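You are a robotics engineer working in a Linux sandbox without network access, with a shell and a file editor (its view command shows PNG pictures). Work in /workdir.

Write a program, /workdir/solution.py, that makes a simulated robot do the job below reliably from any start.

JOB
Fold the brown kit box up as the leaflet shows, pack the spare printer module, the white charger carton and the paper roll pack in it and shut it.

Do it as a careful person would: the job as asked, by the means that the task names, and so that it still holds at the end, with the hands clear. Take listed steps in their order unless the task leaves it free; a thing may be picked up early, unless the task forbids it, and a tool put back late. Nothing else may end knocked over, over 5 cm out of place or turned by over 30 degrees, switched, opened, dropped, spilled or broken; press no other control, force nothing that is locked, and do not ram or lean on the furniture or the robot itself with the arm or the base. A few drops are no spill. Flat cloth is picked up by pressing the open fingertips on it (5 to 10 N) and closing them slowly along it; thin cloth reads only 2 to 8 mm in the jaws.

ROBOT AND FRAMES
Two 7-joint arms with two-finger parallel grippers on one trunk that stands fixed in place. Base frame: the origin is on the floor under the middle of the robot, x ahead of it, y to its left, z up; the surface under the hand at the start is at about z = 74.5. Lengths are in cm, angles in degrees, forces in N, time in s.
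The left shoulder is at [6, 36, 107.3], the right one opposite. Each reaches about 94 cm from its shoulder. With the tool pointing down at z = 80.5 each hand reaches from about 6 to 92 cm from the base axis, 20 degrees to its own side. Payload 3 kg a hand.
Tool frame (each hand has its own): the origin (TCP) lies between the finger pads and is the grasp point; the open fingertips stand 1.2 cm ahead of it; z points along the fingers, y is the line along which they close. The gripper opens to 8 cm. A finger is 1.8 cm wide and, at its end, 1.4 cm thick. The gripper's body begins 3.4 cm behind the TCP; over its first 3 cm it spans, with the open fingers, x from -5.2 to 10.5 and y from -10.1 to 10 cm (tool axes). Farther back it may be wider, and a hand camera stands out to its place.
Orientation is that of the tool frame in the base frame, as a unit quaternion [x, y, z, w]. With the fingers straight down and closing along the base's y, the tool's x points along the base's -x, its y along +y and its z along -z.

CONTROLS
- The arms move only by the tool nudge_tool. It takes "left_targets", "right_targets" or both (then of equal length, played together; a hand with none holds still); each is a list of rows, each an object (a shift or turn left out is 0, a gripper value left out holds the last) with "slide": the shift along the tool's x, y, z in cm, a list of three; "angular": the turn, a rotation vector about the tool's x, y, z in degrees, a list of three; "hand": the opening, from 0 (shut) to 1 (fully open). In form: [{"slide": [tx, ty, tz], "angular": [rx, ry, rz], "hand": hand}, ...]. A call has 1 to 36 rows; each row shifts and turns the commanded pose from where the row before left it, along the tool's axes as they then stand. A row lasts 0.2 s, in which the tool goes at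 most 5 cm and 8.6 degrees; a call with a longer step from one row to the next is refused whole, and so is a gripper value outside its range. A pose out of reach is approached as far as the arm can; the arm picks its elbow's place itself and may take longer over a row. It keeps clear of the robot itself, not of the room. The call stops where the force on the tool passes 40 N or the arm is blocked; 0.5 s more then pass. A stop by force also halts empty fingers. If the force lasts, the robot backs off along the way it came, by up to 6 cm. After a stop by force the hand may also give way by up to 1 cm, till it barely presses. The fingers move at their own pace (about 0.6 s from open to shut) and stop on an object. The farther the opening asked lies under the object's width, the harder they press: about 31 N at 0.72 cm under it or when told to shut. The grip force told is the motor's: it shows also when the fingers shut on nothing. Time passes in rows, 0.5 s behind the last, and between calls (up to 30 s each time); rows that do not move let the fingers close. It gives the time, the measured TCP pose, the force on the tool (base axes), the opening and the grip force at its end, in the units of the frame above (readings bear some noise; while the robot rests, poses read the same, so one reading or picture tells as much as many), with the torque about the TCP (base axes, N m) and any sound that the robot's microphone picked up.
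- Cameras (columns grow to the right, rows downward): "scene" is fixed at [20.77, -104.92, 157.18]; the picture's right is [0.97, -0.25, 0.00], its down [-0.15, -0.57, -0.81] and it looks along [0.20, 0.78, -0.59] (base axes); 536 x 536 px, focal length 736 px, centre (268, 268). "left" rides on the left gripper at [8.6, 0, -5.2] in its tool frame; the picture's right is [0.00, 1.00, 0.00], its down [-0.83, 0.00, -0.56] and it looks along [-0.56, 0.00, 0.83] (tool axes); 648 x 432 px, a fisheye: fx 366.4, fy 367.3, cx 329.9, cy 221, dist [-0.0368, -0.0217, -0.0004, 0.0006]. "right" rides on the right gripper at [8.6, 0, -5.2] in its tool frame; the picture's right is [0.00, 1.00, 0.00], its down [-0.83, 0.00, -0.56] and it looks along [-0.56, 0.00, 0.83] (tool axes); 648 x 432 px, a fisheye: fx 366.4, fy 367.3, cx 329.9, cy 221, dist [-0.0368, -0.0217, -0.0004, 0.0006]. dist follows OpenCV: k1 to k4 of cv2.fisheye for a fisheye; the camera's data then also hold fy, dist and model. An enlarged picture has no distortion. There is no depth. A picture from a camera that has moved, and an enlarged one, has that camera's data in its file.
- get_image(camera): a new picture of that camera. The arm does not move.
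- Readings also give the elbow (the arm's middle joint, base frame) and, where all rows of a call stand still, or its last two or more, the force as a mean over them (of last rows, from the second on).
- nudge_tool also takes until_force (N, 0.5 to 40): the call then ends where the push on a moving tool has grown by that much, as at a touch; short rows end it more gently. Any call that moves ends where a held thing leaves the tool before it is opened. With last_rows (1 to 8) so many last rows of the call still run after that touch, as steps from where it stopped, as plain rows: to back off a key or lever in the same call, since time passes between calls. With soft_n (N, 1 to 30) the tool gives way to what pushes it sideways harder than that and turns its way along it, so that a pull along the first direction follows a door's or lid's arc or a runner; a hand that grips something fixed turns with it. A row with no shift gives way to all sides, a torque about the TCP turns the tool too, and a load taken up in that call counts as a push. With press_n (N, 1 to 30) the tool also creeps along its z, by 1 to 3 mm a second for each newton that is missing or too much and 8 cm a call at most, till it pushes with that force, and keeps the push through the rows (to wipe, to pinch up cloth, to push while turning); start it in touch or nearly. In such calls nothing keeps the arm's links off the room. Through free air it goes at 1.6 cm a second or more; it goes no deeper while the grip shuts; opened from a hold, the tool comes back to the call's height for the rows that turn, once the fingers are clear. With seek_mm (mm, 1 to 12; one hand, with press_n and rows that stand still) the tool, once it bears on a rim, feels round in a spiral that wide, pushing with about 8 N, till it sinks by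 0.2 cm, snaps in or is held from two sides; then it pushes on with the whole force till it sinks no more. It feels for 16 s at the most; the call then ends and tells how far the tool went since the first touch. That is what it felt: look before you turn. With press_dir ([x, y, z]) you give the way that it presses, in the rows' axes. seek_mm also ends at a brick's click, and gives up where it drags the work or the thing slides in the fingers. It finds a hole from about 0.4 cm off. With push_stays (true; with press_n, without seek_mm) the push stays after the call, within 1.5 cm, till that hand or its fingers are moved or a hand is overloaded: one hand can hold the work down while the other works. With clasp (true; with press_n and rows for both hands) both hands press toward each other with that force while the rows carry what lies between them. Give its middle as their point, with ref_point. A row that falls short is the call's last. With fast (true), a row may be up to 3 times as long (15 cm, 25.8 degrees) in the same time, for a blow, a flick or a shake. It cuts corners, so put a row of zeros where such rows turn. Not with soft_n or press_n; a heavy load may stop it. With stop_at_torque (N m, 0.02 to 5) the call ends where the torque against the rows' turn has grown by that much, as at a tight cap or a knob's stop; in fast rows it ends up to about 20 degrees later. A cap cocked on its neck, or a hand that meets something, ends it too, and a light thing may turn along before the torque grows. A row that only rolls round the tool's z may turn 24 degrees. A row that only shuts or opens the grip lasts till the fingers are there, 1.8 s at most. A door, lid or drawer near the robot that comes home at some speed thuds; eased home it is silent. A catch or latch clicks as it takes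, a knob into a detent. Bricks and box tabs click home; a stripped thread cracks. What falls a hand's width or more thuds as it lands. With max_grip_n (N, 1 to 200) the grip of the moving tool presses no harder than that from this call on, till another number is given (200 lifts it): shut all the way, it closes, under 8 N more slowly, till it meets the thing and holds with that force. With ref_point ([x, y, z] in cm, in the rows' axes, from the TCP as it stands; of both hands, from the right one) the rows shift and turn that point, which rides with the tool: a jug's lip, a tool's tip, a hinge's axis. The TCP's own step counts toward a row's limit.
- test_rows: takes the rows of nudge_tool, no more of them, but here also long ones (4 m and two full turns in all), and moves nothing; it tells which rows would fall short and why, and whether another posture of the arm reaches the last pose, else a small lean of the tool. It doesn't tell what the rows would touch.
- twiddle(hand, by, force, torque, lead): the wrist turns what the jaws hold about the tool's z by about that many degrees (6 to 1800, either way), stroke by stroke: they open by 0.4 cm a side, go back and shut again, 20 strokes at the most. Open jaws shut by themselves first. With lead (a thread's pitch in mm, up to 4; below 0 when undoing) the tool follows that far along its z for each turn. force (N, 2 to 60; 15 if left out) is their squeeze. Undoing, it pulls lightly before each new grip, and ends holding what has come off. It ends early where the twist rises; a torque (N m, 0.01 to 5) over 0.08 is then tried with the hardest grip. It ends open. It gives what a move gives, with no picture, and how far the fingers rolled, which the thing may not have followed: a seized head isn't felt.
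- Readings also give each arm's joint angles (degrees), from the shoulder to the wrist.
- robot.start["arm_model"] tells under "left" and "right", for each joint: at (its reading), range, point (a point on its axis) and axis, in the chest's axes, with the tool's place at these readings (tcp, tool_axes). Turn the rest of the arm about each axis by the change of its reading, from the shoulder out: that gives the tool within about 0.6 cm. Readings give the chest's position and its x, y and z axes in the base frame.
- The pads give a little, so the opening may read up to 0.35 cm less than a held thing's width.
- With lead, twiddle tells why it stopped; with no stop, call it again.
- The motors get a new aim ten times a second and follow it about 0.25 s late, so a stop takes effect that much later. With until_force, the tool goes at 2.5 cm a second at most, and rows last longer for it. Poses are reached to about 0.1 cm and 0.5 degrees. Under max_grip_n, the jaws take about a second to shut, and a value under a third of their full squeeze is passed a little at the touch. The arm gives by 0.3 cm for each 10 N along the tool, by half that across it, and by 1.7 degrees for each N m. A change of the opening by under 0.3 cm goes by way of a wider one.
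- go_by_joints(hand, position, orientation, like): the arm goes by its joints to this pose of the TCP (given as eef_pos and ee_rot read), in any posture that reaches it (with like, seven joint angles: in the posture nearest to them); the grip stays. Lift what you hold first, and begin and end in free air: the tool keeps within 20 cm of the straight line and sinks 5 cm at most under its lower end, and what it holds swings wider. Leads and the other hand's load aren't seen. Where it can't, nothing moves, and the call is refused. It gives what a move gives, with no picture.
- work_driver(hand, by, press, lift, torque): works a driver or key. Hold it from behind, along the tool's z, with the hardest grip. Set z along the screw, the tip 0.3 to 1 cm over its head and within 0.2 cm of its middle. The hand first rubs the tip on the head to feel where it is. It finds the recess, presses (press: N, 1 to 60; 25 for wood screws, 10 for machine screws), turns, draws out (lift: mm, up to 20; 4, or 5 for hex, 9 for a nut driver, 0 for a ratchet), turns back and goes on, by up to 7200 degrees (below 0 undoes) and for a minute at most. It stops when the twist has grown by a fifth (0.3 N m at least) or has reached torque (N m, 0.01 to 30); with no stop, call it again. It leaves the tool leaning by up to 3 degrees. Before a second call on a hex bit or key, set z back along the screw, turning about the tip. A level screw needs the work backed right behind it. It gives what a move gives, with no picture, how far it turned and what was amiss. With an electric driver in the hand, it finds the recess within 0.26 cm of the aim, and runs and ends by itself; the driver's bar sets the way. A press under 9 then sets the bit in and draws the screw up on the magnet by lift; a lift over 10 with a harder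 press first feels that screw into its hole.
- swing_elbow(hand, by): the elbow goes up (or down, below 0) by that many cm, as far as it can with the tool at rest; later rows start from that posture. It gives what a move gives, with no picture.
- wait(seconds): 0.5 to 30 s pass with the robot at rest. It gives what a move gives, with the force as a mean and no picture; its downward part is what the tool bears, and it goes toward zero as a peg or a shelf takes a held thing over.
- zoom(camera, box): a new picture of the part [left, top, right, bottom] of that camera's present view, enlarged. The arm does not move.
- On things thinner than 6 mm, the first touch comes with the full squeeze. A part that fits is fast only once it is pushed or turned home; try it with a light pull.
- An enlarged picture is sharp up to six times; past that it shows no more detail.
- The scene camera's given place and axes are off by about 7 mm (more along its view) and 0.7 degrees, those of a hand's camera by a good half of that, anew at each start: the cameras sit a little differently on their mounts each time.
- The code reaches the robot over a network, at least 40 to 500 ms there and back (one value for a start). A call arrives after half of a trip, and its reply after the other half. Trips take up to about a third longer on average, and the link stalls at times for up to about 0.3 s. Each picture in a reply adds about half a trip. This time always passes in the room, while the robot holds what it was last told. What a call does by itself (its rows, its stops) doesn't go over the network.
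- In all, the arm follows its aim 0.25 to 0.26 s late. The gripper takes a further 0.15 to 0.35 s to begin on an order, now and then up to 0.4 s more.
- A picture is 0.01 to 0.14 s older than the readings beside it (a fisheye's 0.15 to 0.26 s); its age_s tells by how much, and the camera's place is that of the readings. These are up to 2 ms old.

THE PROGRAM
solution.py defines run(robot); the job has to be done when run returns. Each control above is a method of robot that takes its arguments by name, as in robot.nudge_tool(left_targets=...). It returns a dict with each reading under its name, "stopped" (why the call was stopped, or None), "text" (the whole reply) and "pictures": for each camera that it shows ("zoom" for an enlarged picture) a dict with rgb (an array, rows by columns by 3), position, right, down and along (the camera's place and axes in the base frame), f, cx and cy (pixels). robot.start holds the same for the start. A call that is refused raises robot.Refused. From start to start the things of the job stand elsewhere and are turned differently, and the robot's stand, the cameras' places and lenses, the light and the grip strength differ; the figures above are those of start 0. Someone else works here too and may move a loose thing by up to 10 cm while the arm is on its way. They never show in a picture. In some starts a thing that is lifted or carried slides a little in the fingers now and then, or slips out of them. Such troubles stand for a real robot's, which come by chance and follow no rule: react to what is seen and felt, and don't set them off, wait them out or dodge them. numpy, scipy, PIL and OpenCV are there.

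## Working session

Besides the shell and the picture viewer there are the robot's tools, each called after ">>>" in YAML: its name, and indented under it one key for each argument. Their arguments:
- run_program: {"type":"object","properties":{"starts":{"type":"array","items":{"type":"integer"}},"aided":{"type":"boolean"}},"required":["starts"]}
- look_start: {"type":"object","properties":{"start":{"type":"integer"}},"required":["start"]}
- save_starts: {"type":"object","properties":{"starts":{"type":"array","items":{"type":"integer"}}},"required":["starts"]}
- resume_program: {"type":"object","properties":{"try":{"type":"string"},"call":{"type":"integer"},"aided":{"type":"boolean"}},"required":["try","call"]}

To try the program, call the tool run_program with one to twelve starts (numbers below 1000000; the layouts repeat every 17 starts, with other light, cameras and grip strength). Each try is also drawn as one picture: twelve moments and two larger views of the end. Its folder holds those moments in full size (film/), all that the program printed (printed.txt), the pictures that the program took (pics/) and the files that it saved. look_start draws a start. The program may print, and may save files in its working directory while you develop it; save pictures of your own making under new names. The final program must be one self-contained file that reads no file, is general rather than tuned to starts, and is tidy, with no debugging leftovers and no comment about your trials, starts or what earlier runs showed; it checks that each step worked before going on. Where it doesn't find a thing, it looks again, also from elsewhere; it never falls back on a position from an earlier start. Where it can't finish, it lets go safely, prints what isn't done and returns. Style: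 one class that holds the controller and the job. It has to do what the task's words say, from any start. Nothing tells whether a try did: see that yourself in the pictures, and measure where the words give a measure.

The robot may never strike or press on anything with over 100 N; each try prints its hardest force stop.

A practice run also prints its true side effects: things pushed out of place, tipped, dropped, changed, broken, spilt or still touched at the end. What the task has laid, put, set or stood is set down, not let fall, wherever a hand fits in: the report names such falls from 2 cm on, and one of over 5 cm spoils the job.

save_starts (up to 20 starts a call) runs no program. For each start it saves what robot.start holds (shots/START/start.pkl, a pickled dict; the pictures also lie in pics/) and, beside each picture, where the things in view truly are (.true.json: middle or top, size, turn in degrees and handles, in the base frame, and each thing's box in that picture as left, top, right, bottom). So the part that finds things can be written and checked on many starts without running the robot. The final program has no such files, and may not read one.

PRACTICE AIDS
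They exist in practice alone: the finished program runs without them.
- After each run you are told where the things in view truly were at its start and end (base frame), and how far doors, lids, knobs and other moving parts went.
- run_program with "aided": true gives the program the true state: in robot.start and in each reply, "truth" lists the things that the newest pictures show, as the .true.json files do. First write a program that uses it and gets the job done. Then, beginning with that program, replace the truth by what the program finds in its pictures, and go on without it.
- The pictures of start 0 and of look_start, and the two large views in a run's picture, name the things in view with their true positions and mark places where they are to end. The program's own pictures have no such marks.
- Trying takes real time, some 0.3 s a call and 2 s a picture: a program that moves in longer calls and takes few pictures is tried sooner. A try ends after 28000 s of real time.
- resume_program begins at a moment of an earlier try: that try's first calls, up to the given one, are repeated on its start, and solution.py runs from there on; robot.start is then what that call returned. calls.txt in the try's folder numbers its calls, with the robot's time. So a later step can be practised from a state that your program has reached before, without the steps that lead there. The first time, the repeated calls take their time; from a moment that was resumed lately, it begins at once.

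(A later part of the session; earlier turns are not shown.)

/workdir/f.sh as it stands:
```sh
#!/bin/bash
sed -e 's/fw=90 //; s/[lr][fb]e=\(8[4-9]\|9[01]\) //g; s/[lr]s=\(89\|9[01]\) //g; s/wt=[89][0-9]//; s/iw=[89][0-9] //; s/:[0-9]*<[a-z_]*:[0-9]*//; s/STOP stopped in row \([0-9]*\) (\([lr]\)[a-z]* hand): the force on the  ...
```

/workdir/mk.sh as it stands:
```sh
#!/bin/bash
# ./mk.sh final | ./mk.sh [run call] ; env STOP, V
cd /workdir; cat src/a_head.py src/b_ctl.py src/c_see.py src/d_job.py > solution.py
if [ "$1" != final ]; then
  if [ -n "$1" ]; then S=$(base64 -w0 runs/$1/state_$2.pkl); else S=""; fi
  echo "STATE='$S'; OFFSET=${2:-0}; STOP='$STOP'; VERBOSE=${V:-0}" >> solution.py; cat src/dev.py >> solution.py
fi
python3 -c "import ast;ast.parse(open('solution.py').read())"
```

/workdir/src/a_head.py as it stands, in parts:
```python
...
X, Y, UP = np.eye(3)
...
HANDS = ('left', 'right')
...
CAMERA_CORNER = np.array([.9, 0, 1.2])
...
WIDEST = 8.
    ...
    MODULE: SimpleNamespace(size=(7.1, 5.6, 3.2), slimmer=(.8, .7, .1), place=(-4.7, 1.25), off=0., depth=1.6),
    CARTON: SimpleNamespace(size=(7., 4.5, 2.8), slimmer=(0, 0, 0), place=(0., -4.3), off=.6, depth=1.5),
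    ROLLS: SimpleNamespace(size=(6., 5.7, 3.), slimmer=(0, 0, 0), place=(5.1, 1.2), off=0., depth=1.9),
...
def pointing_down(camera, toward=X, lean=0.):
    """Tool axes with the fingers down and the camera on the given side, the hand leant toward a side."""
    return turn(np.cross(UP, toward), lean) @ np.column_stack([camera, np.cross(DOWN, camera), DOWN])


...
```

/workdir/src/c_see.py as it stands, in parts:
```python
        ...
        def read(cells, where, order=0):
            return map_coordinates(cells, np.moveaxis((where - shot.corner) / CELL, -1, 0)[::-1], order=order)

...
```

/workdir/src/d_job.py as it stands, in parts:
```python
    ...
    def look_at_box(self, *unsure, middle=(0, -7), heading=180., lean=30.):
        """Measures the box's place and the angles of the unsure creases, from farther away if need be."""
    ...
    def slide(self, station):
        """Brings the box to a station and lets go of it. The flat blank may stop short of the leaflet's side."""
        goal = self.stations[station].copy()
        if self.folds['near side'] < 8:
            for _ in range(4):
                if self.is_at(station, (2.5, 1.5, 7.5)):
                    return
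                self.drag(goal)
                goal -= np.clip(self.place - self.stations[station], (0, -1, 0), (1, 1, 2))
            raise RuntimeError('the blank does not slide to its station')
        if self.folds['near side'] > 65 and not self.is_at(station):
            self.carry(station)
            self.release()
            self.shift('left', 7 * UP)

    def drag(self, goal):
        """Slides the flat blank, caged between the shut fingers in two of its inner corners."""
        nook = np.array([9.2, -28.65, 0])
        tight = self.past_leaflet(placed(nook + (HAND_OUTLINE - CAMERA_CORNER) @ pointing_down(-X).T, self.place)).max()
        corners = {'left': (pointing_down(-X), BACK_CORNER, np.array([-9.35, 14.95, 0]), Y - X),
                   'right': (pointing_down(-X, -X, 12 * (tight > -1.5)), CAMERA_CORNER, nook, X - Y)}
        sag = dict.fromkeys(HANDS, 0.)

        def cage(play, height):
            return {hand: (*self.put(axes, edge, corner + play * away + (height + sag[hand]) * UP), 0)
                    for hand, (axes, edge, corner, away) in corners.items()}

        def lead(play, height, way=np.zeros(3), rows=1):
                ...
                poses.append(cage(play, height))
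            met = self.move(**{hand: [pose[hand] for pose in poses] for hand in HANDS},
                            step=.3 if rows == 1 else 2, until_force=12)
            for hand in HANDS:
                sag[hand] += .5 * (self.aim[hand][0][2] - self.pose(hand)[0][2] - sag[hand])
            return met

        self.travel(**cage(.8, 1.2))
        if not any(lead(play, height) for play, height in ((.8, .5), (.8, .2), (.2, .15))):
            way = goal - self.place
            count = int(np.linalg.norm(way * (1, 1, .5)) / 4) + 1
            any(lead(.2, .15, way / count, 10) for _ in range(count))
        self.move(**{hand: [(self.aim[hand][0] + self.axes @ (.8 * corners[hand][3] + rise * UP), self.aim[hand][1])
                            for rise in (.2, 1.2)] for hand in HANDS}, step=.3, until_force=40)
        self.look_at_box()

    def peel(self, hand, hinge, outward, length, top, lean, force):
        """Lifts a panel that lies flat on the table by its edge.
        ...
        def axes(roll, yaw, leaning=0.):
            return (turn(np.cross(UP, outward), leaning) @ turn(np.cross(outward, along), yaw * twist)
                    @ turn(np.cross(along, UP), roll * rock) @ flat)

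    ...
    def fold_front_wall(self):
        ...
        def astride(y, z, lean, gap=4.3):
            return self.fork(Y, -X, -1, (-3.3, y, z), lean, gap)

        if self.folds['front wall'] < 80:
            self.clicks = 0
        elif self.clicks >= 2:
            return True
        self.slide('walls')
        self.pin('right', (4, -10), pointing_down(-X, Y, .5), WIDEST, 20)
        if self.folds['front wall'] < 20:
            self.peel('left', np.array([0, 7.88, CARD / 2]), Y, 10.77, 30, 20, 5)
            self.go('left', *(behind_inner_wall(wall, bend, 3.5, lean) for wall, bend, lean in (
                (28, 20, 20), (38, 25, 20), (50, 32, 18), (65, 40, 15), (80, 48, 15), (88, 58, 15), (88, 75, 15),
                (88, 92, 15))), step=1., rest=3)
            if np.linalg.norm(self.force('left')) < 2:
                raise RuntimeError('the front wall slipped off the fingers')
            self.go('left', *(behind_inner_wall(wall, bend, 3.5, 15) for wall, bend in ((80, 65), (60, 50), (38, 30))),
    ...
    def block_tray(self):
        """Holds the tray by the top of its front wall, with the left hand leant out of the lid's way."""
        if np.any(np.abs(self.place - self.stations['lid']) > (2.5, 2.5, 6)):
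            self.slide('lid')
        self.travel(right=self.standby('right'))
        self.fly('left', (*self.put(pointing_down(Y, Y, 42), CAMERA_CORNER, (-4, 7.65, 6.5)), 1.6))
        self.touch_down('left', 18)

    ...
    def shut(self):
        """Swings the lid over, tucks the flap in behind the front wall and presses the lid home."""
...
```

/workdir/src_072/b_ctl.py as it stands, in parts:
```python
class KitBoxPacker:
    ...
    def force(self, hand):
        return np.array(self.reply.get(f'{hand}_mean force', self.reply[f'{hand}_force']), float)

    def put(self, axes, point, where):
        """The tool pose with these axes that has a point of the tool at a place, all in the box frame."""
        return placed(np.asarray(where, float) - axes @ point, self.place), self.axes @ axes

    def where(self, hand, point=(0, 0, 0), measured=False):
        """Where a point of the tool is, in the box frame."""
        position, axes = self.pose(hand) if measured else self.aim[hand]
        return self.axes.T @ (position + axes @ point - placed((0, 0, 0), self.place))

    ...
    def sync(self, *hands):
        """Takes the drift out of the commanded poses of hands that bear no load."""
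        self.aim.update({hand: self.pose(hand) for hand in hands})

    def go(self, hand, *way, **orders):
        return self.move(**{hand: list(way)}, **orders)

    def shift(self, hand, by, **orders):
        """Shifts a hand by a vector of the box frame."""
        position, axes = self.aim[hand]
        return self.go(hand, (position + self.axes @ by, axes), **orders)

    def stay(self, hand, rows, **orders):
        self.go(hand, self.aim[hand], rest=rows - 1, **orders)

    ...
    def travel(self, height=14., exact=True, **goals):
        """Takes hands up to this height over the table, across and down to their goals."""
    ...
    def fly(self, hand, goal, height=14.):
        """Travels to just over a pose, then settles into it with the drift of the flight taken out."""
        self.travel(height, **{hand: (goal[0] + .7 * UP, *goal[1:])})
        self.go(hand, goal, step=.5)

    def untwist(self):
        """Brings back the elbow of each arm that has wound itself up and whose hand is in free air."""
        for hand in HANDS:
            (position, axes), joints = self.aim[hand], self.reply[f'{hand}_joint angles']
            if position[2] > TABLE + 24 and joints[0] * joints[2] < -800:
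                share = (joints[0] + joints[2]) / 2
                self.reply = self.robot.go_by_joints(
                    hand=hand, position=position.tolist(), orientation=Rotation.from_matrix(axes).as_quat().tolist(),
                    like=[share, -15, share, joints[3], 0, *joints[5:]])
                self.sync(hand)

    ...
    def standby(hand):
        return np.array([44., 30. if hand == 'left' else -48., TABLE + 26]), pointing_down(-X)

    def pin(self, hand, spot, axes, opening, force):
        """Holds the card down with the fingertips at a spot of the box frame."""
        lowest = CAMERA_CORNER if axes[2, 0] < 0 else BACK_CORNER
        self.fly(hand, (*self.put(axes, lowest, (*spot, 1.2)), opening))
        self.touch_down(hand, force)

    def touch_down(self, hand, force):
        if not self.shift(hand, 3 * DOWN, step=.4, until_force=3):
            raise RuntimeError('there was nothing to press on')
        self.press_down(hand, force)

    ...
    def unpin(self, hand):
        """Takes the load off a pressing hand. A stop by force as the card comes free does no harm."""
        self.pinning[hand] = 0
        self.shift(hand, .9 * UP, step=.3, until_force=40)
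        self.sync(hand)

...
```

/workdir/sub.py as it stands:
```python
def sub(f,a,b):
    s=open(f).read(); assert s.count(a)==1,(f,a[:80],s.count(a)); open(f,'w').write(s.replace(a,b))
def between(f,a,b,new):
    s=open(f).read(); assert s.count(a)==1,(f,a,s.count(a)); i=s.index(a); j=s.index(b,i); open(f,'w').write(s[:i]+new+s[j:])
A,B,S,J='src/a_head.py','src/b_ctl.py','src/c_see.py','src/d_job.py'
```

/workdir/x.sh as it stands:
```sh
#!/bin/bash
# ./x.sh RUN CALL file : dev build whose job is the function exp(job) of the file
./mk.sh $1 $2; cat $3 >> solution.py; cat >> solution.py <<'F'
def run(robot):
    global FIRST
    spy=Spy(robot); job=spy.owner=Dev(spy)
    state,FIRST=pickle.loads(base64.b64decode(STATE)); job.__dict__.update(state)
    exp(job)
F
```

```bash
cd /workdir; sed -n '/== fold the near side/,/== fold the far side/p' runs/073_start32/log.txt | ./f.sh | grep -v lead | head -42; echo; sed -n '/== pack the paper/,/== shut/p' runs/073_start35/log.txt | ./f.sh | sed 's/l[lr]w=[0-9]* //g; s/ l=[0-9]* lf=[0-9]* rlw=[0-9]*//' | head -40
```

```text
== fold the near side at 78
#79 142 drag l[-11.19 16.05 2.05] F[ 0.9 -0. 0. ] o0.0 r[ 11.19 -29.41 2.37] F[ 0.3 -0.6 0.2] o0.05 box[-0.1 -0. 0.1] 0 
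#89 163 drag l[-11.11 15.89 2.56] F[ 0.1 -0.7 0.9] o0.0 r[ 10.94 -29.81 2.54] F[ 0.2 -0.3 -0.6] o0.05 box[-0.1 -0.5 0.2] 1 
#90 166 look l[-1.34 39.91 25.91] F[ 0.7 0.4 -0.1] o0.0 r[ 1.87 -6.88 29.46] F[-0.4 0.2 0.5] o7.99 box[-0.1 -0.5 0.2] 1 
#91 0 shoot 
 locate True [ 41.91 -10.45 -4.42] share 1.00 
#92 173 fold_side l[-16.81 10.81 12.51] F[ 0.2 0.8 -0.7] o0.0 r[ 6.31 -5.6 11.82] F[ 0.7 -0.7 -0.4] o7.99 box[-0. -0. 0.2] 0 
#93 175 pin r[ 4.5 -4.32 3.03] F[ 0.5 -0.1 -0.3] o4.8 box[-0. -0. 0.2] 0 
#94 176 pin r[ 4.48 -4.42 2.73] F[-0.7 0.9 0.7] o4.8 box[-0. -0. 0.2] 0 
#95 177 touch_down r[ 4.52 -4.54 1.72] F[-0.2 0.1 0.5] o4.8 box[-0. -0. 0.1] 0 touchr5 
#96 179 press_down r[ 4.54 -4.53 1.68] F[-5.3 -5.2 20.7] o4.84 box[-0. -0. 0.1] 0 
#97 182 peel l[-15.95 5.57 3.16] F[-0.6 -0.3 0. ] o2.02 box[-0. -0. 0.1] 0 
#98 183 peel l[-16.44 5.58 1.64] F[ 0.4 -0.4 0. ] o2.02 box[-0. -0. 0.1] 0 
#99 184 peel l[-16.47 5.56 1.51] F[-0.4 -0.5 -0.2] o2.02 box[-0. -0. 0.1] 0 
#100 185 peel l[-16.5 5.45 1.24] F[ 1.4 -0.3 0.7] o2.01 box[-0. -0. 0.1] 0 
#101 186 peel l[-16.54 5.47 1.24] F[-0.3 1.3 3.9] o2.03 box[-0. -0. 0.1] 0 touchl3 
#102 187 peel l[-16.26 5.58 1.24] F[-3.2 -0.2 3.7] o2.02 box[-0. -0. 0.1] 0 
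#103 189 peel l[-15.77 5.29 1.5 ] F[-2.7 0.3 2.2] o1.98 box[-0. -0. 0.1] 0 
#104 192 peel l[-15.31 5.42 2.96] F[-0.2 -0. 0.2] o2.01 box[ 0.1 -0. 0.1] -1 rs=2
#105 199 fold_side l[-7.13 5.41 1.8 ] F[-0.9 0.3 2.5] o1.99 box[ 0.1 -0. 0.1] -1 rs=2
#106 204 fold_side l[-7.13 5.41 1.8 ] F[-0.7 0.2 2.5] o1.99 box[ 0.1 -0. 0.1] -1 rs=2
#107 206 fold_side l[-12.27 5.37 4.89] F[ 0.4 -0.7 -0.5] o1.97 box[ 0.1 -0. 0.1] -1 rs=2
#108 207 fold_side l[-14.1 10.82 12.84] F[ 0.4 -0.2 -0.5] o1.97 box[ 0.1 -0. 0.1] -1 rs=2
#109 208 unpin r[ 4.38 -4.51 1.78] F[0.2 0. 0.3] o4.8 box[ 0.1 -0. 0.1] -1 rs=2
#110 215 look l[-1. 40.34 25.13] F[-0.1 0.1 -0.1] o1.97 r[ 2.25 -6.93 29.06] F[ 0. -0. -0.1] o8.01 box[ 0.1 -0. 0.1] -1 rs=2
#111 217 untwist 
#112 0 shoot 
 locate True [ 42.11 -10.43 -4.85] share 1.00 ns=6 nbe=-25 nfe=-25
#113 223 fold_side l[-17.17 10.97 12.39] F[-1. 0.3 -0.6] o1.97 r[ 6.2 -5.56 12.14] F[0.1 0. 0.2] o8.01 box[-0.1 -0.1 0.1] -0 rs=2
#114 226 pin r[ 4.38 -4.34 3.41] F[-0.3 -0.2 0.2] o4.79 box[-0.1 -0.1 0.1] -0 rs=2
#115 227 pin r[ 4.63 -4.39 2.67] F[-0. 0.2 -0.3] o4.79 box[-0.1 -0.1 0.1] -0 rs=2
#116 228 touch_down r[ 4.71 -4.34 1.73] F[ 0.3 -1. -0.3] o4.79 box[-0.1 -0.1 0.1] -0 rs=2 touchr4 
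#117 230 press_down r[ 4.7 -4.33 1.69] F[-6.8 -3.6 20.8] o4.77 box[-0.1 -0.1 0.1] -0 rs=2
#118 232 peel l[-16.33 5.39 2.66] F[-0.1 0.3 -0.4] o1.97 box[-0.1 -0.1 0.1] -0 rs=2
#119 233 peel l[-16.15 5.69 1.83] F[ 0.6 -0.5 0. ] o1.97 box[-0.1 -0.1 0.1] -0 rs=2
#120 234 peel l[-16.11 5.77 1.57] F[ 0.6 -0.2 0.1] o1.97 box[-0.1 -0.1 0.1] -0 rs=2
#121 236 peel l[-16.14 5.86 1.29] F[-0. 0.2 -0.8] o1.97 box[-0.1 -0.1 0.1] -0 rs=2
#122 237 peel l[-15.76 5.72 1.37] F[ 1.1 0.1 -0.8] o1.97 box[-0.1 -0.1 0.1] -0 rs=2 touchl5 
#123 238 peel l[-15.72 5.67 1.36] F[-5. 0.6 1. ] o1.99 box[-0. 0. 0.1] -0 rs=1
#124 240 peel l[-15.64 5.49 1.53] F[-4.5 1.3 -0.4] o2.0 box[-0. 0. 0.1] -0 rs=6
#125 243 peel l[-15.07 5.72 3.08] F[-4.3 1.9 -2.5] o1.98 box[0.1 0. 0.1] -0 rs=31
#126 250 fold_side l[-7.24 5.52 2.99] F[-6.5 -0.1 20. ] o1.98 box[0.1 0. 0.1] -0 rbe=-46 rfe=-43 rs=151

== pack the paper roll pack at 311
#312 746 look l[12.77 17.5 18.94] F[ 0.2 0.3 -0.2] o7.97 r[ -2.14 -46.54 25.9 ] F[-0.2 0. -0.1] o7.93 box[ 0. -0.1 0.1] -1 fw=89 
#313 0 shoot 
 find paper roll pack [ 63.98 14.81 181.13] true [([64.0, 14.8, 76.0], -89.0, 0)]
#314 749 pick l[13.18 17.38 6.06] F[-1.2 0.1 -0.1] o7.26 box[ 0. -0.1 0.1] -1 fw=89 
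#315 750 pick l[12.91 17.71 5.19] F[-0.3 -0. 0.2] o7.26 box[ 0. -0.1 0.1] -1 fw=89 
#316 0 shoot 
 shift paper roll pack [ 0.09 0. -0.85] true [array([ 0.02, -0.01])]
#317 752 pick l[12.86 17.87 2.26] F[ 0.6 0.4 -0.2] o7.26 box[ 0. -0.1 0.1] -1 fw=89 
#318 754 grip l[12.87 17.87 2.26] F[-0. -0.1 0.1] o5.7 box[ 0. -0.1 0.1] -1 fw=89 HELD[-0.1 0. 0.8]t0
#319 756 pick l[12.85 17.83 8.64] F[-0.1 0.5 -0.5] o5.7 box[ 0. -0.1 0.1] -1 fw=89 HELD[-0.1 -0. 0.7]t0
#320 757 set_down l[12.83 17.85 8.69] F[-0. -0.2 -0.6] o5.7 box[ 0. -0.1 0.1] -1 fw=89 HELD[-0.1 -0.1 0.8]t0
#321 760 set_down l[4.78 1.64 8.69] F[-0.2 -0.3 -0.3] o5.7 box[ 0. -0.1 0.1] -1 fw=89 HELD[-0. 0. 0.8]t0
#322 761 set_down l[5.04 1.06 8.4 ] F[-0.8 -0.2 0. ] o5.7 box[ 0. -0.1 0.1] -1 fw=89 HELD[-0.1 0. 0.7]t0
#323 764 set_down l[5.32 0.91 5.25] F[-0.2 0.2 0.2] o5.7 box[ 0. -0.1 0.1] -1 fw=89 touchl13 
 TROUBLE "solution.py", line 1281, in pack | "solution.py", line 848, in set_down | raise RuntimeError(f'the {grasp.name} met something on its way down') | RuntimeError: the paper roll pack met someth
#324 765 set_down l[5.27 1.04 8.52] F[ 0.4 -0.3 -0.9] o5.7 box[ 0. -0.1 0.1] -1 fw=89 HELD[-0.1 -0.1 0.7]t0
#325 768 set_down l[13.2 17.42 8.74] F[ 0. 0.4 -0.7] o5.7 box[ 0. -0.1 0.1] -1 fw=89 HELD[-0.1 -0. 0.7]t0
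#326 769 set_down l[13.01 17.53 8.37] F[-0.2 0.2 -1.1] o5.7 box[ 0. -0.1 0.1] -1 fw=89 HELD[-0.1 -0. 0.8]t0
#327 774 set_down l[12.91 17.66 2.27] F[-0.6 -0. 0.1] o5.7 box[ 0. -0.1 0.1] -1 fw=89 touchl22 
#328 776 grip l[12.96 17.62 2.24] F[-0.2 0. -0.1] o6.29 box[ 0. -0.1 0.1] -1 fw=89 
#329 778 set_down l[12.98 17.65 9.42] F[ 0.7 -0. 0. ] o6.29 box[ 0. -0.1 0.1] -1 fw=89 
#330 780 unpin l[12.94 17.64 10.3 ] F[ 0.3 -0.1 0.9] o6.29 box[ 0. -0.1 0.1] -1 fw=89 
#331 781 let_go l[12.91 17.68 15.22] F[ 0.1 -0.5 -0.1] o6.29 box[ 0. -0.1 0.1] -1 fw=89 
#332 784 let_go l[-7.83 31.36 25.78] F[-0.5 0.3 0. ] o6.29 r[ -2.19 -46.61 25.96] F[-0.3 0.2 0.4] o7.93 box[ 0. -0.1 0.1] -1 fw=89 
#333 788 look l[-8.08 31.26 26.22] F[ 0.1 -0.2 0.2] o6.29 r[ 1.9 -6.89 29.1 ] F[-0. 0.8 0.1] o7.93 box[ 0. -0.1 0.1] -1 fw=89 
#334 789 untwist 
#335 0 shoot 
 locate True [49.81 -1.81 -4.27] share 1.00 fw=91 bw=2 l=3 f=59 ns=91 nw=94 nbe=85 nfe=90 fs=91 fw=92 fbe=84 ffe=89
#336 794 look l[12.93 17.61 19.13] F[-0.3 0. 0. ] o8.01 r[ -2.32 -46.28 25.79] F[-0. -0.6 0.4] o7.93 box[-0.1 -0.1 0.1] -1 fw=89 
#337 0 shoot 
 find paper roll pack [ 64.05 14.85 181.35] true [([64.0, 14.8, 76.0], -89.0, 0)]
#338 797 pick l[12.91 17.74 5.96] F[ 0.9 -0.2 -0.3] o7.3 box[-0.1 -0.1 0.1] -1 fw=89 
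#339 798 pick l[12.98 17.57 5.29] F[-0. 0.1 0.3] o7.3 box[-0.1 -0.1 0.1] -1 fw=89 
#340 0 shoot 
 shift paper roll pack [0.08 0.02 0.78] true [array([-0.05, -0.05])]
#341 800 pick l[13.11 17.52 2.33] F[-0.7 -0.5 1. ] o7.3 box[-0.1 -0.1 0.1] -1 fw=89 
#342 802 grip l[13.13 17.54 2.36] F[-0. 0.2 0.3] o5.69 box[-0.1 -0.1 0.1] -1 fw=89 HELD[0.2 0. 0.9]t0
#343 804 pick l[13.15 17.7 8.76] F[ 0.3 -0.4 -1. ] o5.69 box[-0.1 -0.1 0.1] -1 fw=89 HELD[0.1 0. 0.9]t0
#344 805 set_down l[13.16 17.69 8.73] F[ 0.3 0.1 -0.4] o5.69 box[-0.1 -0.1 0.1] -1 fw=89 HELD[0.1 0.1 0.8]t0
```

```bash
cd /workdir; cat > e.py <<'E'
exec(open('sub.py').read())
sub(B,"joints[0] * joints[2] < -800","abs(joints[0] - joints[2]) > 32")
sub(J,"self.pin('right', (4, -10), pointing_down(-X, Y, .5), WIDEST, 20)","self.pin('right', (4, -10.5), pointing_down(-X, Y, .5), WIDEST, 20)")
sub(A,"place=(0., -4.3)","place=(0., -4.5)")
sub(J,"""                self.drag(goal)
                goal -= np.clip(self.place - self.stations[station], (0, -1, 0), (1, 1, 2))
""","""                if self.drag(goal):
                    goal -= np.clip(self.place - self.stations[station], (0, -1, 0), (1, 1, 2))
""")
sub(J,'''        """Slides the flat blank, caged between the shut fingers in two of its inner corners."""''','''        """Slides the flat blank, caged between the shut fingers in two of its inner corners.

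        Tells whether the fingers went the whole way.
        """''')
sub(J,"""        if not any(lead(play, height) for play, height in ((.8, .5), (.8, .2), (.2, .15))):
            way = goal - self.place
            count = int(np.linalg.norm(way * (1, 1, .5)) / 4) + 1
            any(lead(.2, .15, way / count, 10) for _ in range(count))
""","""        way = goal - self.place
        count = int(np.linalg.norm(way * (1, 1, .5)) / 4) + 1
        stages = [(.8, .5), (.8, .2), (.2, .15), *[(.2, .15, way / count, 10)] * count]
        halted = any(lead(*stage) for stage in stages)
""")
sub(J,"""                            for rise in (.2, 1.2)] for hand in HANDS}, step=.3, until_force=40)
        self.look_at_box()
""","""                            for rise in (.2, 1.2)] for hand in HANDS}, step=.3, until_force=40)
        self.look_at_box()
        return not halted
""")
sub(J,"CAMERA_CORNER, (-4, 7.65, 6.5)), 1.6))","CAMERA_CORNER, (-4, 8.3, 6.5)), 1.6))")
sub(J,'''"""Holds the tray by the top of its front wall, with''','''"""Holds the tray by the outer edge of its front wall's top, with''')
E
python3 e.py; cat > x2.py <<'E'
def exp(s):
    for y in (7.9,8.3,8.8):
        s.look_at_box(middle=(0,-13)); s.travel(right=s.standby('right'))
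        s.fly('left', (*s.put(pointing_down(Y, Y, 42), CAMERA_CORNER, (-4, y, 6.5)), 1.6))
        s.touch_down('left', 18); s.stay('right',10); s.stay('right',10)
        print(y,s.where('left',CAMERA_CORNER,True),s.axes.T@s.force('left'))
        if y<8.5: s.unpin('left'); s.shift('left',5*UP)
    s.block_tray=lambda:None; s.shut()
E
./x.sh 073_start22 323 x2.py
```

```text
(no output)
```

>>> resume_program:
  try: "073_start22"
  call: 323
  aided: true

```text
start 22: the program ran to its end; ended at 897 s after 61 calls; force stops 1, the hardest at 40 N; side effects: none; picture: runs/076_start22/film.png
truly, at the start (base frame, cm): brown kit box middle [48.4, -15.5, 74.6], turned -179.0 degrees; spare printer module middle [61.4, 11.8, 76.1], turned -77.0 degrees; brown kit box inside top [48.4, -15.6, 74.8], turned -179.0 degrees; white charger carton middle [47.5, 15.0, 75.9], turned 87.0 degrees; paper roll pack middle [49.7, 26.7, 76.0], turned 41.0 degrees; leaflet middle [78.9, -21.0, 87.8], turned -97.0 degrees; brown kit box left back ear middle [60.8, -25.6, 74.6], turned to 0.0 degrees (shut 90.0, open 0.0); brown kit box left lid wing middle [60.0, -35.9, 74.6], turned to 0.0 degrees (shut 90.0, open 0.0); brown kit box back wall middle [48.6, -25.9, 74.6], turned to -0.0 degrees (shut 90.0, open 0.0); brown kit box lid middle [48.9, -35.9, 74.6], turned to 0.0 degrees (shut 90.0, open 0.0); brown kit box left side middle [60.6, -15.1, 74.6], turned to 0.0 degrees (shut 90.0, open 0.0); brown kit box lid flap middle [49.1, -45.4, 74.6], turned to 0.0 degrees (shut 90.0, open 0.0); brown kit box inner wall middle [48.0, 0.7, 74.6], turned to -0.0 degrees (shut 90.0, open 0.0); brown kit box wall top middle [48.0, -2.1, 74.6], turned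 to -0.0 degrees (shut 90.0, open 0.0); brown kit box right lid wing middle [37.7, -36.5, 74.6], turned to 0.0 degrees (shut 90.0, open 0.0); brown kit box left front ear middle [60.3, -4.7, 74.6], turned to -0.0 degrees (shut 90.0, open 0.0)
truly, at the end (base frame, cm): brown kit box middle [50.9, -1.9, 74.6], turned -173.0 degrees; spare printer module middle [45.8, -1.4, 76.4], turned 6.0 degrees; brown kit box lid middle [51.0, -2.6, 79.5], turned to 94.4 degrees (shut 90.0, open 0.0); brown kit box back wall middle [51.8, -9.9, 77.2], turned to 87.7 degrees (shut 90.0, open 0.0); brown kit box right back ear middle [45.0, -10.3, 77.2], turned to 89.5 degrees (shut 90.0, open 0.0); brown kit box right lid wing middle [41.8, -3.4, 77.5], turned to 91.4 degrees (shut 90.0, open 0.0); brown kit box wall top middle [50.0, 5.6, 79.8], turned to 84.6 degrees (shut 90.0, open 0.0); brown kit box right side middle [41.3, -3.1, 77.2], turned to 89.6 degrees (shut 90.0, open 0.0); brown kit box left side middle [60.5, -0.8, 77.2], turned to 89.6 degrees (shut 90.0, open 0.0); brown kit box lid flap middle [50.1, 4.8, 77.1], turned to 85.3 degrees (shut 90.0, open 0.0); brown kit box inner wall middle [50.0, 5.3, 77.3], turned to 94.6 degrees (shut 90.0, open 0.0); brown kit box front wall middle [49.9, 6.0, 77.2], turned to 89.5 degrees (shut 90.0, open 0.0); leaflet middle [78.9, -21.0, 87.8], turned -97.0 degrees
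truly, parts that move: brown kit box left back ear turns from 90 (shut) to 0 (open) degrees: 0 at the start, -36.3 to 148.2 on the way, 89.6 at the end; brown kit box left lid wing turns from 90 (shut) to 0 (open) degrees: 0 at the start, 0 to 165.3 on the way, 92.7 at the end; brown kit box back wall turns from 90 (shut) to 0 (open) degrees: -0 at the start, -6.2 to 90.5 on the way, 87.7 at the end; brown kit box lid turns from 90 (shut) to 0 (open) degrees: 0 at the start, -0.6 to 94.5 on the way, 94.4 at the end; brown kit box left side turns from 90 (shut) to 0 (open) degrees: 0 at the start, 0 to 149.6 on the way, 89.6 at the end; brown kit box lid flap turns from 90 (shut) to 0 (open) degrees: 0 at the start, 0 to 121.1 on the way, 85.3 at the end; brown kit box inner wall turns from 90 (shut) to 0 (open) degrees: -0 at the start, -0 to 110.1 on the way, 94.6 at the end; brown kit box wall top turns from 90 (shut) to 0 (open) degrees: -0 at the start, -0 to 98.1 on the way, 84.6 at the end
7.9 [-3.97  7.58  5.43] [-2.12 -0.61 17.59]
8.3 [-4.    8.36  5.03] [-1.45  2.36 18.33]
8.8 [-3.88  8.88  4.43] [-3.41  2.71 17.19]
```

```bash
cd /workdir; cat runs/076_start22/log.txt | ./f.sh | sed 's/llw=[0-9]* //; s/rlw=[0-9]*//' | grep -v 'shoot\|look\|locate' | cut -c1-130 | head -48
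```

```text
#326 748 exp r[ -2.66 -46.28 26. ] F[-0.2 -0.6 0. ] o7.94 box[0.1 0.1 0.1] 0 lbe=83 l=4 lf=61  
#327 753 exp l[-3.61 8.35 8.44] F[ 0.6 -0.7 -1.4] o1.62 box[0.1 0.1 0.1] 0 lbe=83 l=4 lf=61  
#328 754 exp l[-4.03 7.86 7.97] F[ 1.2 -0.2 -0.3] o1.62 box[0.1 0.1 0.1] 0 lbe=83 l=4 lf=61  
#329 756 touch_down l[-3.97 7.73 6.99] F[ 0.3 -0.6 -0.2] o1.62 box[0.1 0.1 0.1] 0 lbe=83 l=4 lf=61  touchl5 
#330 758 press_down l[-3.99 7.72 6.92] F[-2. -0.3 16.7] o1.62 box[0.1 0.1 0.1] 0 lbe=83 l=4 lf=61  
#331 760 exp r[ -2.69 -46.28 26.02] F[-0.2 0.2 0.1] o7.94 box[0.1 0.1 0.1] 0 lbe=83 l=4 lf=61  
#332 763 exp r[ -2.69 -46.28 26.02] F[-0. 0.2 -0.1] o7.94 box[0.1 0.1 0.1] 0 lbe=83 l=4 lf=61  
#333 764 unpin l[-3.95 7.73 7.03] F[-0.7 0. 0.6] o1.62 box[0.1 0.1 0.1] 0 lbe=83 l=4 lf=61  
#334 766 exp l[-4.02 7.98 12.1 ] F[ 0.7 -0.1 0.7] o1.62 box[0.1 0.1 0.1] 0 lbe=83 l=4 lf=61  
#337 774 exp r[ -2.39 -46.31 25.85] F[ 0.2 -0.4 0. ] o7.94 box[0.1 0.1 0.1] 0 lbe=83 l=4 lf=61  
#338 779 exp l[-4.01 8.44 9.06] F[-0.2 0.6 0.5] o1.62 box[0.1 0.1 0.1] 0 lbe=83 l=4 lf=61  
#339 780 exp l[-3.96 8.46 7.82] F[-0.5 0.2 -0.2] o1.62 box[0.1 0.1 0.1] 0 lbe=83 l=4 lf=61  
#340 782 touch_down l[-4.05 8.4 6.68] F[-0.5 -0. -0.6] o1.62 box[0.1 0.1 0.1] 0 lbe=83 l=4 lf=61  touchl5 
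#341 784 press_down l[-4.01 8.5 6.53] F[-2.1 2.4 16.2] o1.63 box[0.1 0.1 0.1] 0 lbe=83 l=4 lf=61  
#342 786 exp r[ -2.41 -46.29 25.87] F[-0.2 0.1 -0. ] o7.94 box[0.1 0.1 0.1] 0 lbe=83 l=4 lf=61  
#343 789 exp r[ -2.41 -46.29 25.87] F[ 0.1 -0. -0.1] o7.94 box[0.1 0.1 0.1] 0 lbe=83 l=4 lf=61  
#344 791 unpin l[-4.16 8.44 6.73] F[ 0.1 0.4 -1.1] o1.62 box[0.1 0.1 0.1] 0 lbe=83 l=4 lf=61  
#345 792 exp l[-4.21 8.48 11.8 ] F[0.7 1. 0.2] o1.62 box[0.1 0.1 0.1] 0 lbe=83 l=4 lf=61  
#348 800 exp r[ -2.35 -46.46 26.27] F[-0.1 -0.8 -0.1] o7.94 box[0.1 0.1 0.1] 0 lbe=83 l=4 lf=61  
#349 805 exp l[-3.96 9.01 8.72] F[ 0.1 0. -1. ] o1.62 box[0.1 0.1 0.1] 0 lbe=83 l=4 lf=61  
#350 806 exp l[-3.95 8.98 7.99] F[-0.1 -0.3 1.1] o1.62 box[0.1 0.1 0.1] 0 lbe=83 l=4 lf=61  
#351 808 touch_down l[-4.06 8.89 6.19] F[-0.5 1.5 0.5] o1.62 box[0.1 0.1 0.1] 0 lbe=83 l=4 lf=61  touchl7 
#352 810 press_down l[-3.92 9.05 5.97] F[-3.4 2.2 15.3] o1.62 box[ 0.1 -0. 0.1] 0 lbe=83 l=4 lf=61  
#353 813 exp r[ -2.4 -46.44 26.3 ] F[ 0.1 0.1 -0. ] o7.94 box[ 0.1 -0. 0.1] 0 lbe=83 l=4 lf=61  
#354 815 exp r[ -2.4 -46.44 26.3 ] F[-0. 0.1 -0.1] o7.94 box[ 0.1 -0. 0.1] 0 lbe=83 l=4 lf=61  
#357 825 approach_lid r[ 3.13 -33.35 3.73] F[-0.4 0.4 -0.2] o5.98 box[ 0.1 -0. 0.1] 0 lbe=83 l=4 lf=61  
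#358 826 approach_lid r[ 3.08 -33.51 2.98] F[-0.5 0.4 0.1] o5.98 box[ 0.1 -0. 0.1] 0 lbe=83 l=4 lf=61  
#359 828 approach_lid r[ 2.98 -29.13 2.77] F[-0.4 -0.3 1.2] o5.98 box[ 0.1 -0. 0.1] 0 lbe=83 l=7 lf=62  
#360 833 push_lid r[ 2.69 -11.27 19.3 ] F[-0.3 -0.4 0.5] o5.98 box[ 0.1 -0. 0.1] 0 lbe=83 l=17 lf=62  
#361 837 lift_lid r[ 3.35 -11.08 17.33] F[-0.4 -0.3 1.1] o5.98 box[ 0.1 -0. 0.1] 0 bw=77 lbe=83 l=16 lf=62  
#362 845 raise_back_wall r[ 4.67 -11.63 11.43] F[-0.4 -0.6 -0.9] o5.98 box[ 0.1 -0. 0.1] 0 bw=72 l=14 lf=60  
#363 853 raise_back_wall r[ 4.61 -6.29 9.82] F[-0.9 -2.3 0.7] o5.96 box[1.8 0.2 0.1] 17 bw=90 l=39 lf=60  MOVED r module[ 1.4 -1.3
#364 856 raise_back_wall r[ 3.11 -5.48 10.02] F[-1.4 -2.1 2.6] o5.95 box[ 0.8 -0.2 0.1] 11 bw=90 l=46 lf=60  MOVED r module[-1.1 0
#365 857 unpin l[-3.92 8.95 4.77] F[-0.6 2.2 -1.5] o1.62 box[ 0.9 -0.1 0.4] 11 bw=90 l=48 lf=60  
#366 858 shut l[-4.08 15.82 8.35] F[ 0.1 -0.3 -0.3] o1.62 box[0.9 0. 0.1] 11 bw=90 l=44 lf=60  
#367 860 push_lid r[ 3.18 -4.55 9.01] F[-1.4 -1.6 0.9] o5.96 box[0.9 0. 0.1] 10 bw=90 l=60 lf=60  
#368 864 shut l[-6.32 11.23 25.92] F[-0.3 0.2 0.4] o4.01 box[0.9 0.1 0.1] 10 bw=90 l=60 lf=60  
#370 867 push_lid r[ 3.19 -4.58 8.84] F[-0.7 -0.1 1.9] o5.93 box[-0. 0.3 0.1] 0 bw=90 l=59 lf=60  
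#371 868 shut l[-2.22 6.23 17.25] F[-0.6 -0.4 -0.6] o4.01 box[-0. 0.3 0.1] 0 bw=90 l=58 lf=60  
#372 871 shut l[-1.93 6.89 11.2 ] F[-0.5 1.1 1. ] o4.01 box[-0. 0.3 0.1] 0 bw=90 l=67 lf=65  
#373 872 shut r[ 3.23 -5.33 10.09] F[ 0.5 -0.4 -0.6] o5.97 box[-0. 0.3 0.1] 0 bw=90 l=67 lf=65  
#374 876 shut r[ 3.11 -10.72 4.83] F[0.3 0.2 0.6] o5.97 box[-0. 0.3 0.1] 0 bw=90 l=67 lf=66  
#375 877 shut r[ 3.06 -9.49 4.84] F[-0.4 0.6 -0.8] o5.97 box[-0. 0.3 0.1] 0 bw=90 l=67 lf=66  
#376 882 shut l[-2.03 5.31 8.07] F[-0.9 1.3 2.6] o3.96 box[-0. 0.2 0.1] 0 bw=86 l=81 lf=103  
#377 884 shut l[-2.02 4.86 8.36] F[ 0.8 -0.9 -0.2] o3.94 box[-0. 0.2 0.1] 0 bw=87 fw=89 l=85 lf=92  
#378 886 shut l[-1.99 4.92 6.45] F[-1.5 1.8 5.4] o3.88 box[-0. 0.2 0.1] 0 bw=88 l=94 lf=85  
#379 889 shut l[-1.97 4.79 10.29] F[ 0.9 -0.2 -0.9] o3.93 box[-0. 0.2 0.1] 0 bw=88 l=94 lf=85  
#380 890 shut r[ 3.04 -12.46 4.77] F[-0.2 -0.7 -0.3] o5.97 box[-0. 0.2 0.1] 0 bw=88 l=94 lf=85  
```

```bash
cd /workdir; cat > e.py <<'E'
exec(open('sub.py').read())
sub(J,"""        self.fly('left', (*self.put(pointing_down(Y, Y, 42), CAMERA_CORNER, (-4, 8.3, 6.5)), 1.6))
""","""        position, axes = self.put(pointing_down(Y, Y, 42), CAMERA_CORNER, (-4, 7.9, 6.1))
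        self.fly('left', (position + .5 * UP, axes, 1.6))
        self.sync('left')
        self.go('left', (position, axes), rest=1)
""")
sub(J,'''"""Holds the tray by the outer edge of its front wall's top, with''','''"""Holds the tray by the top of its front wall, with''')
E
python3 e.py; ./mk.sh
```

```text
(no output)
```

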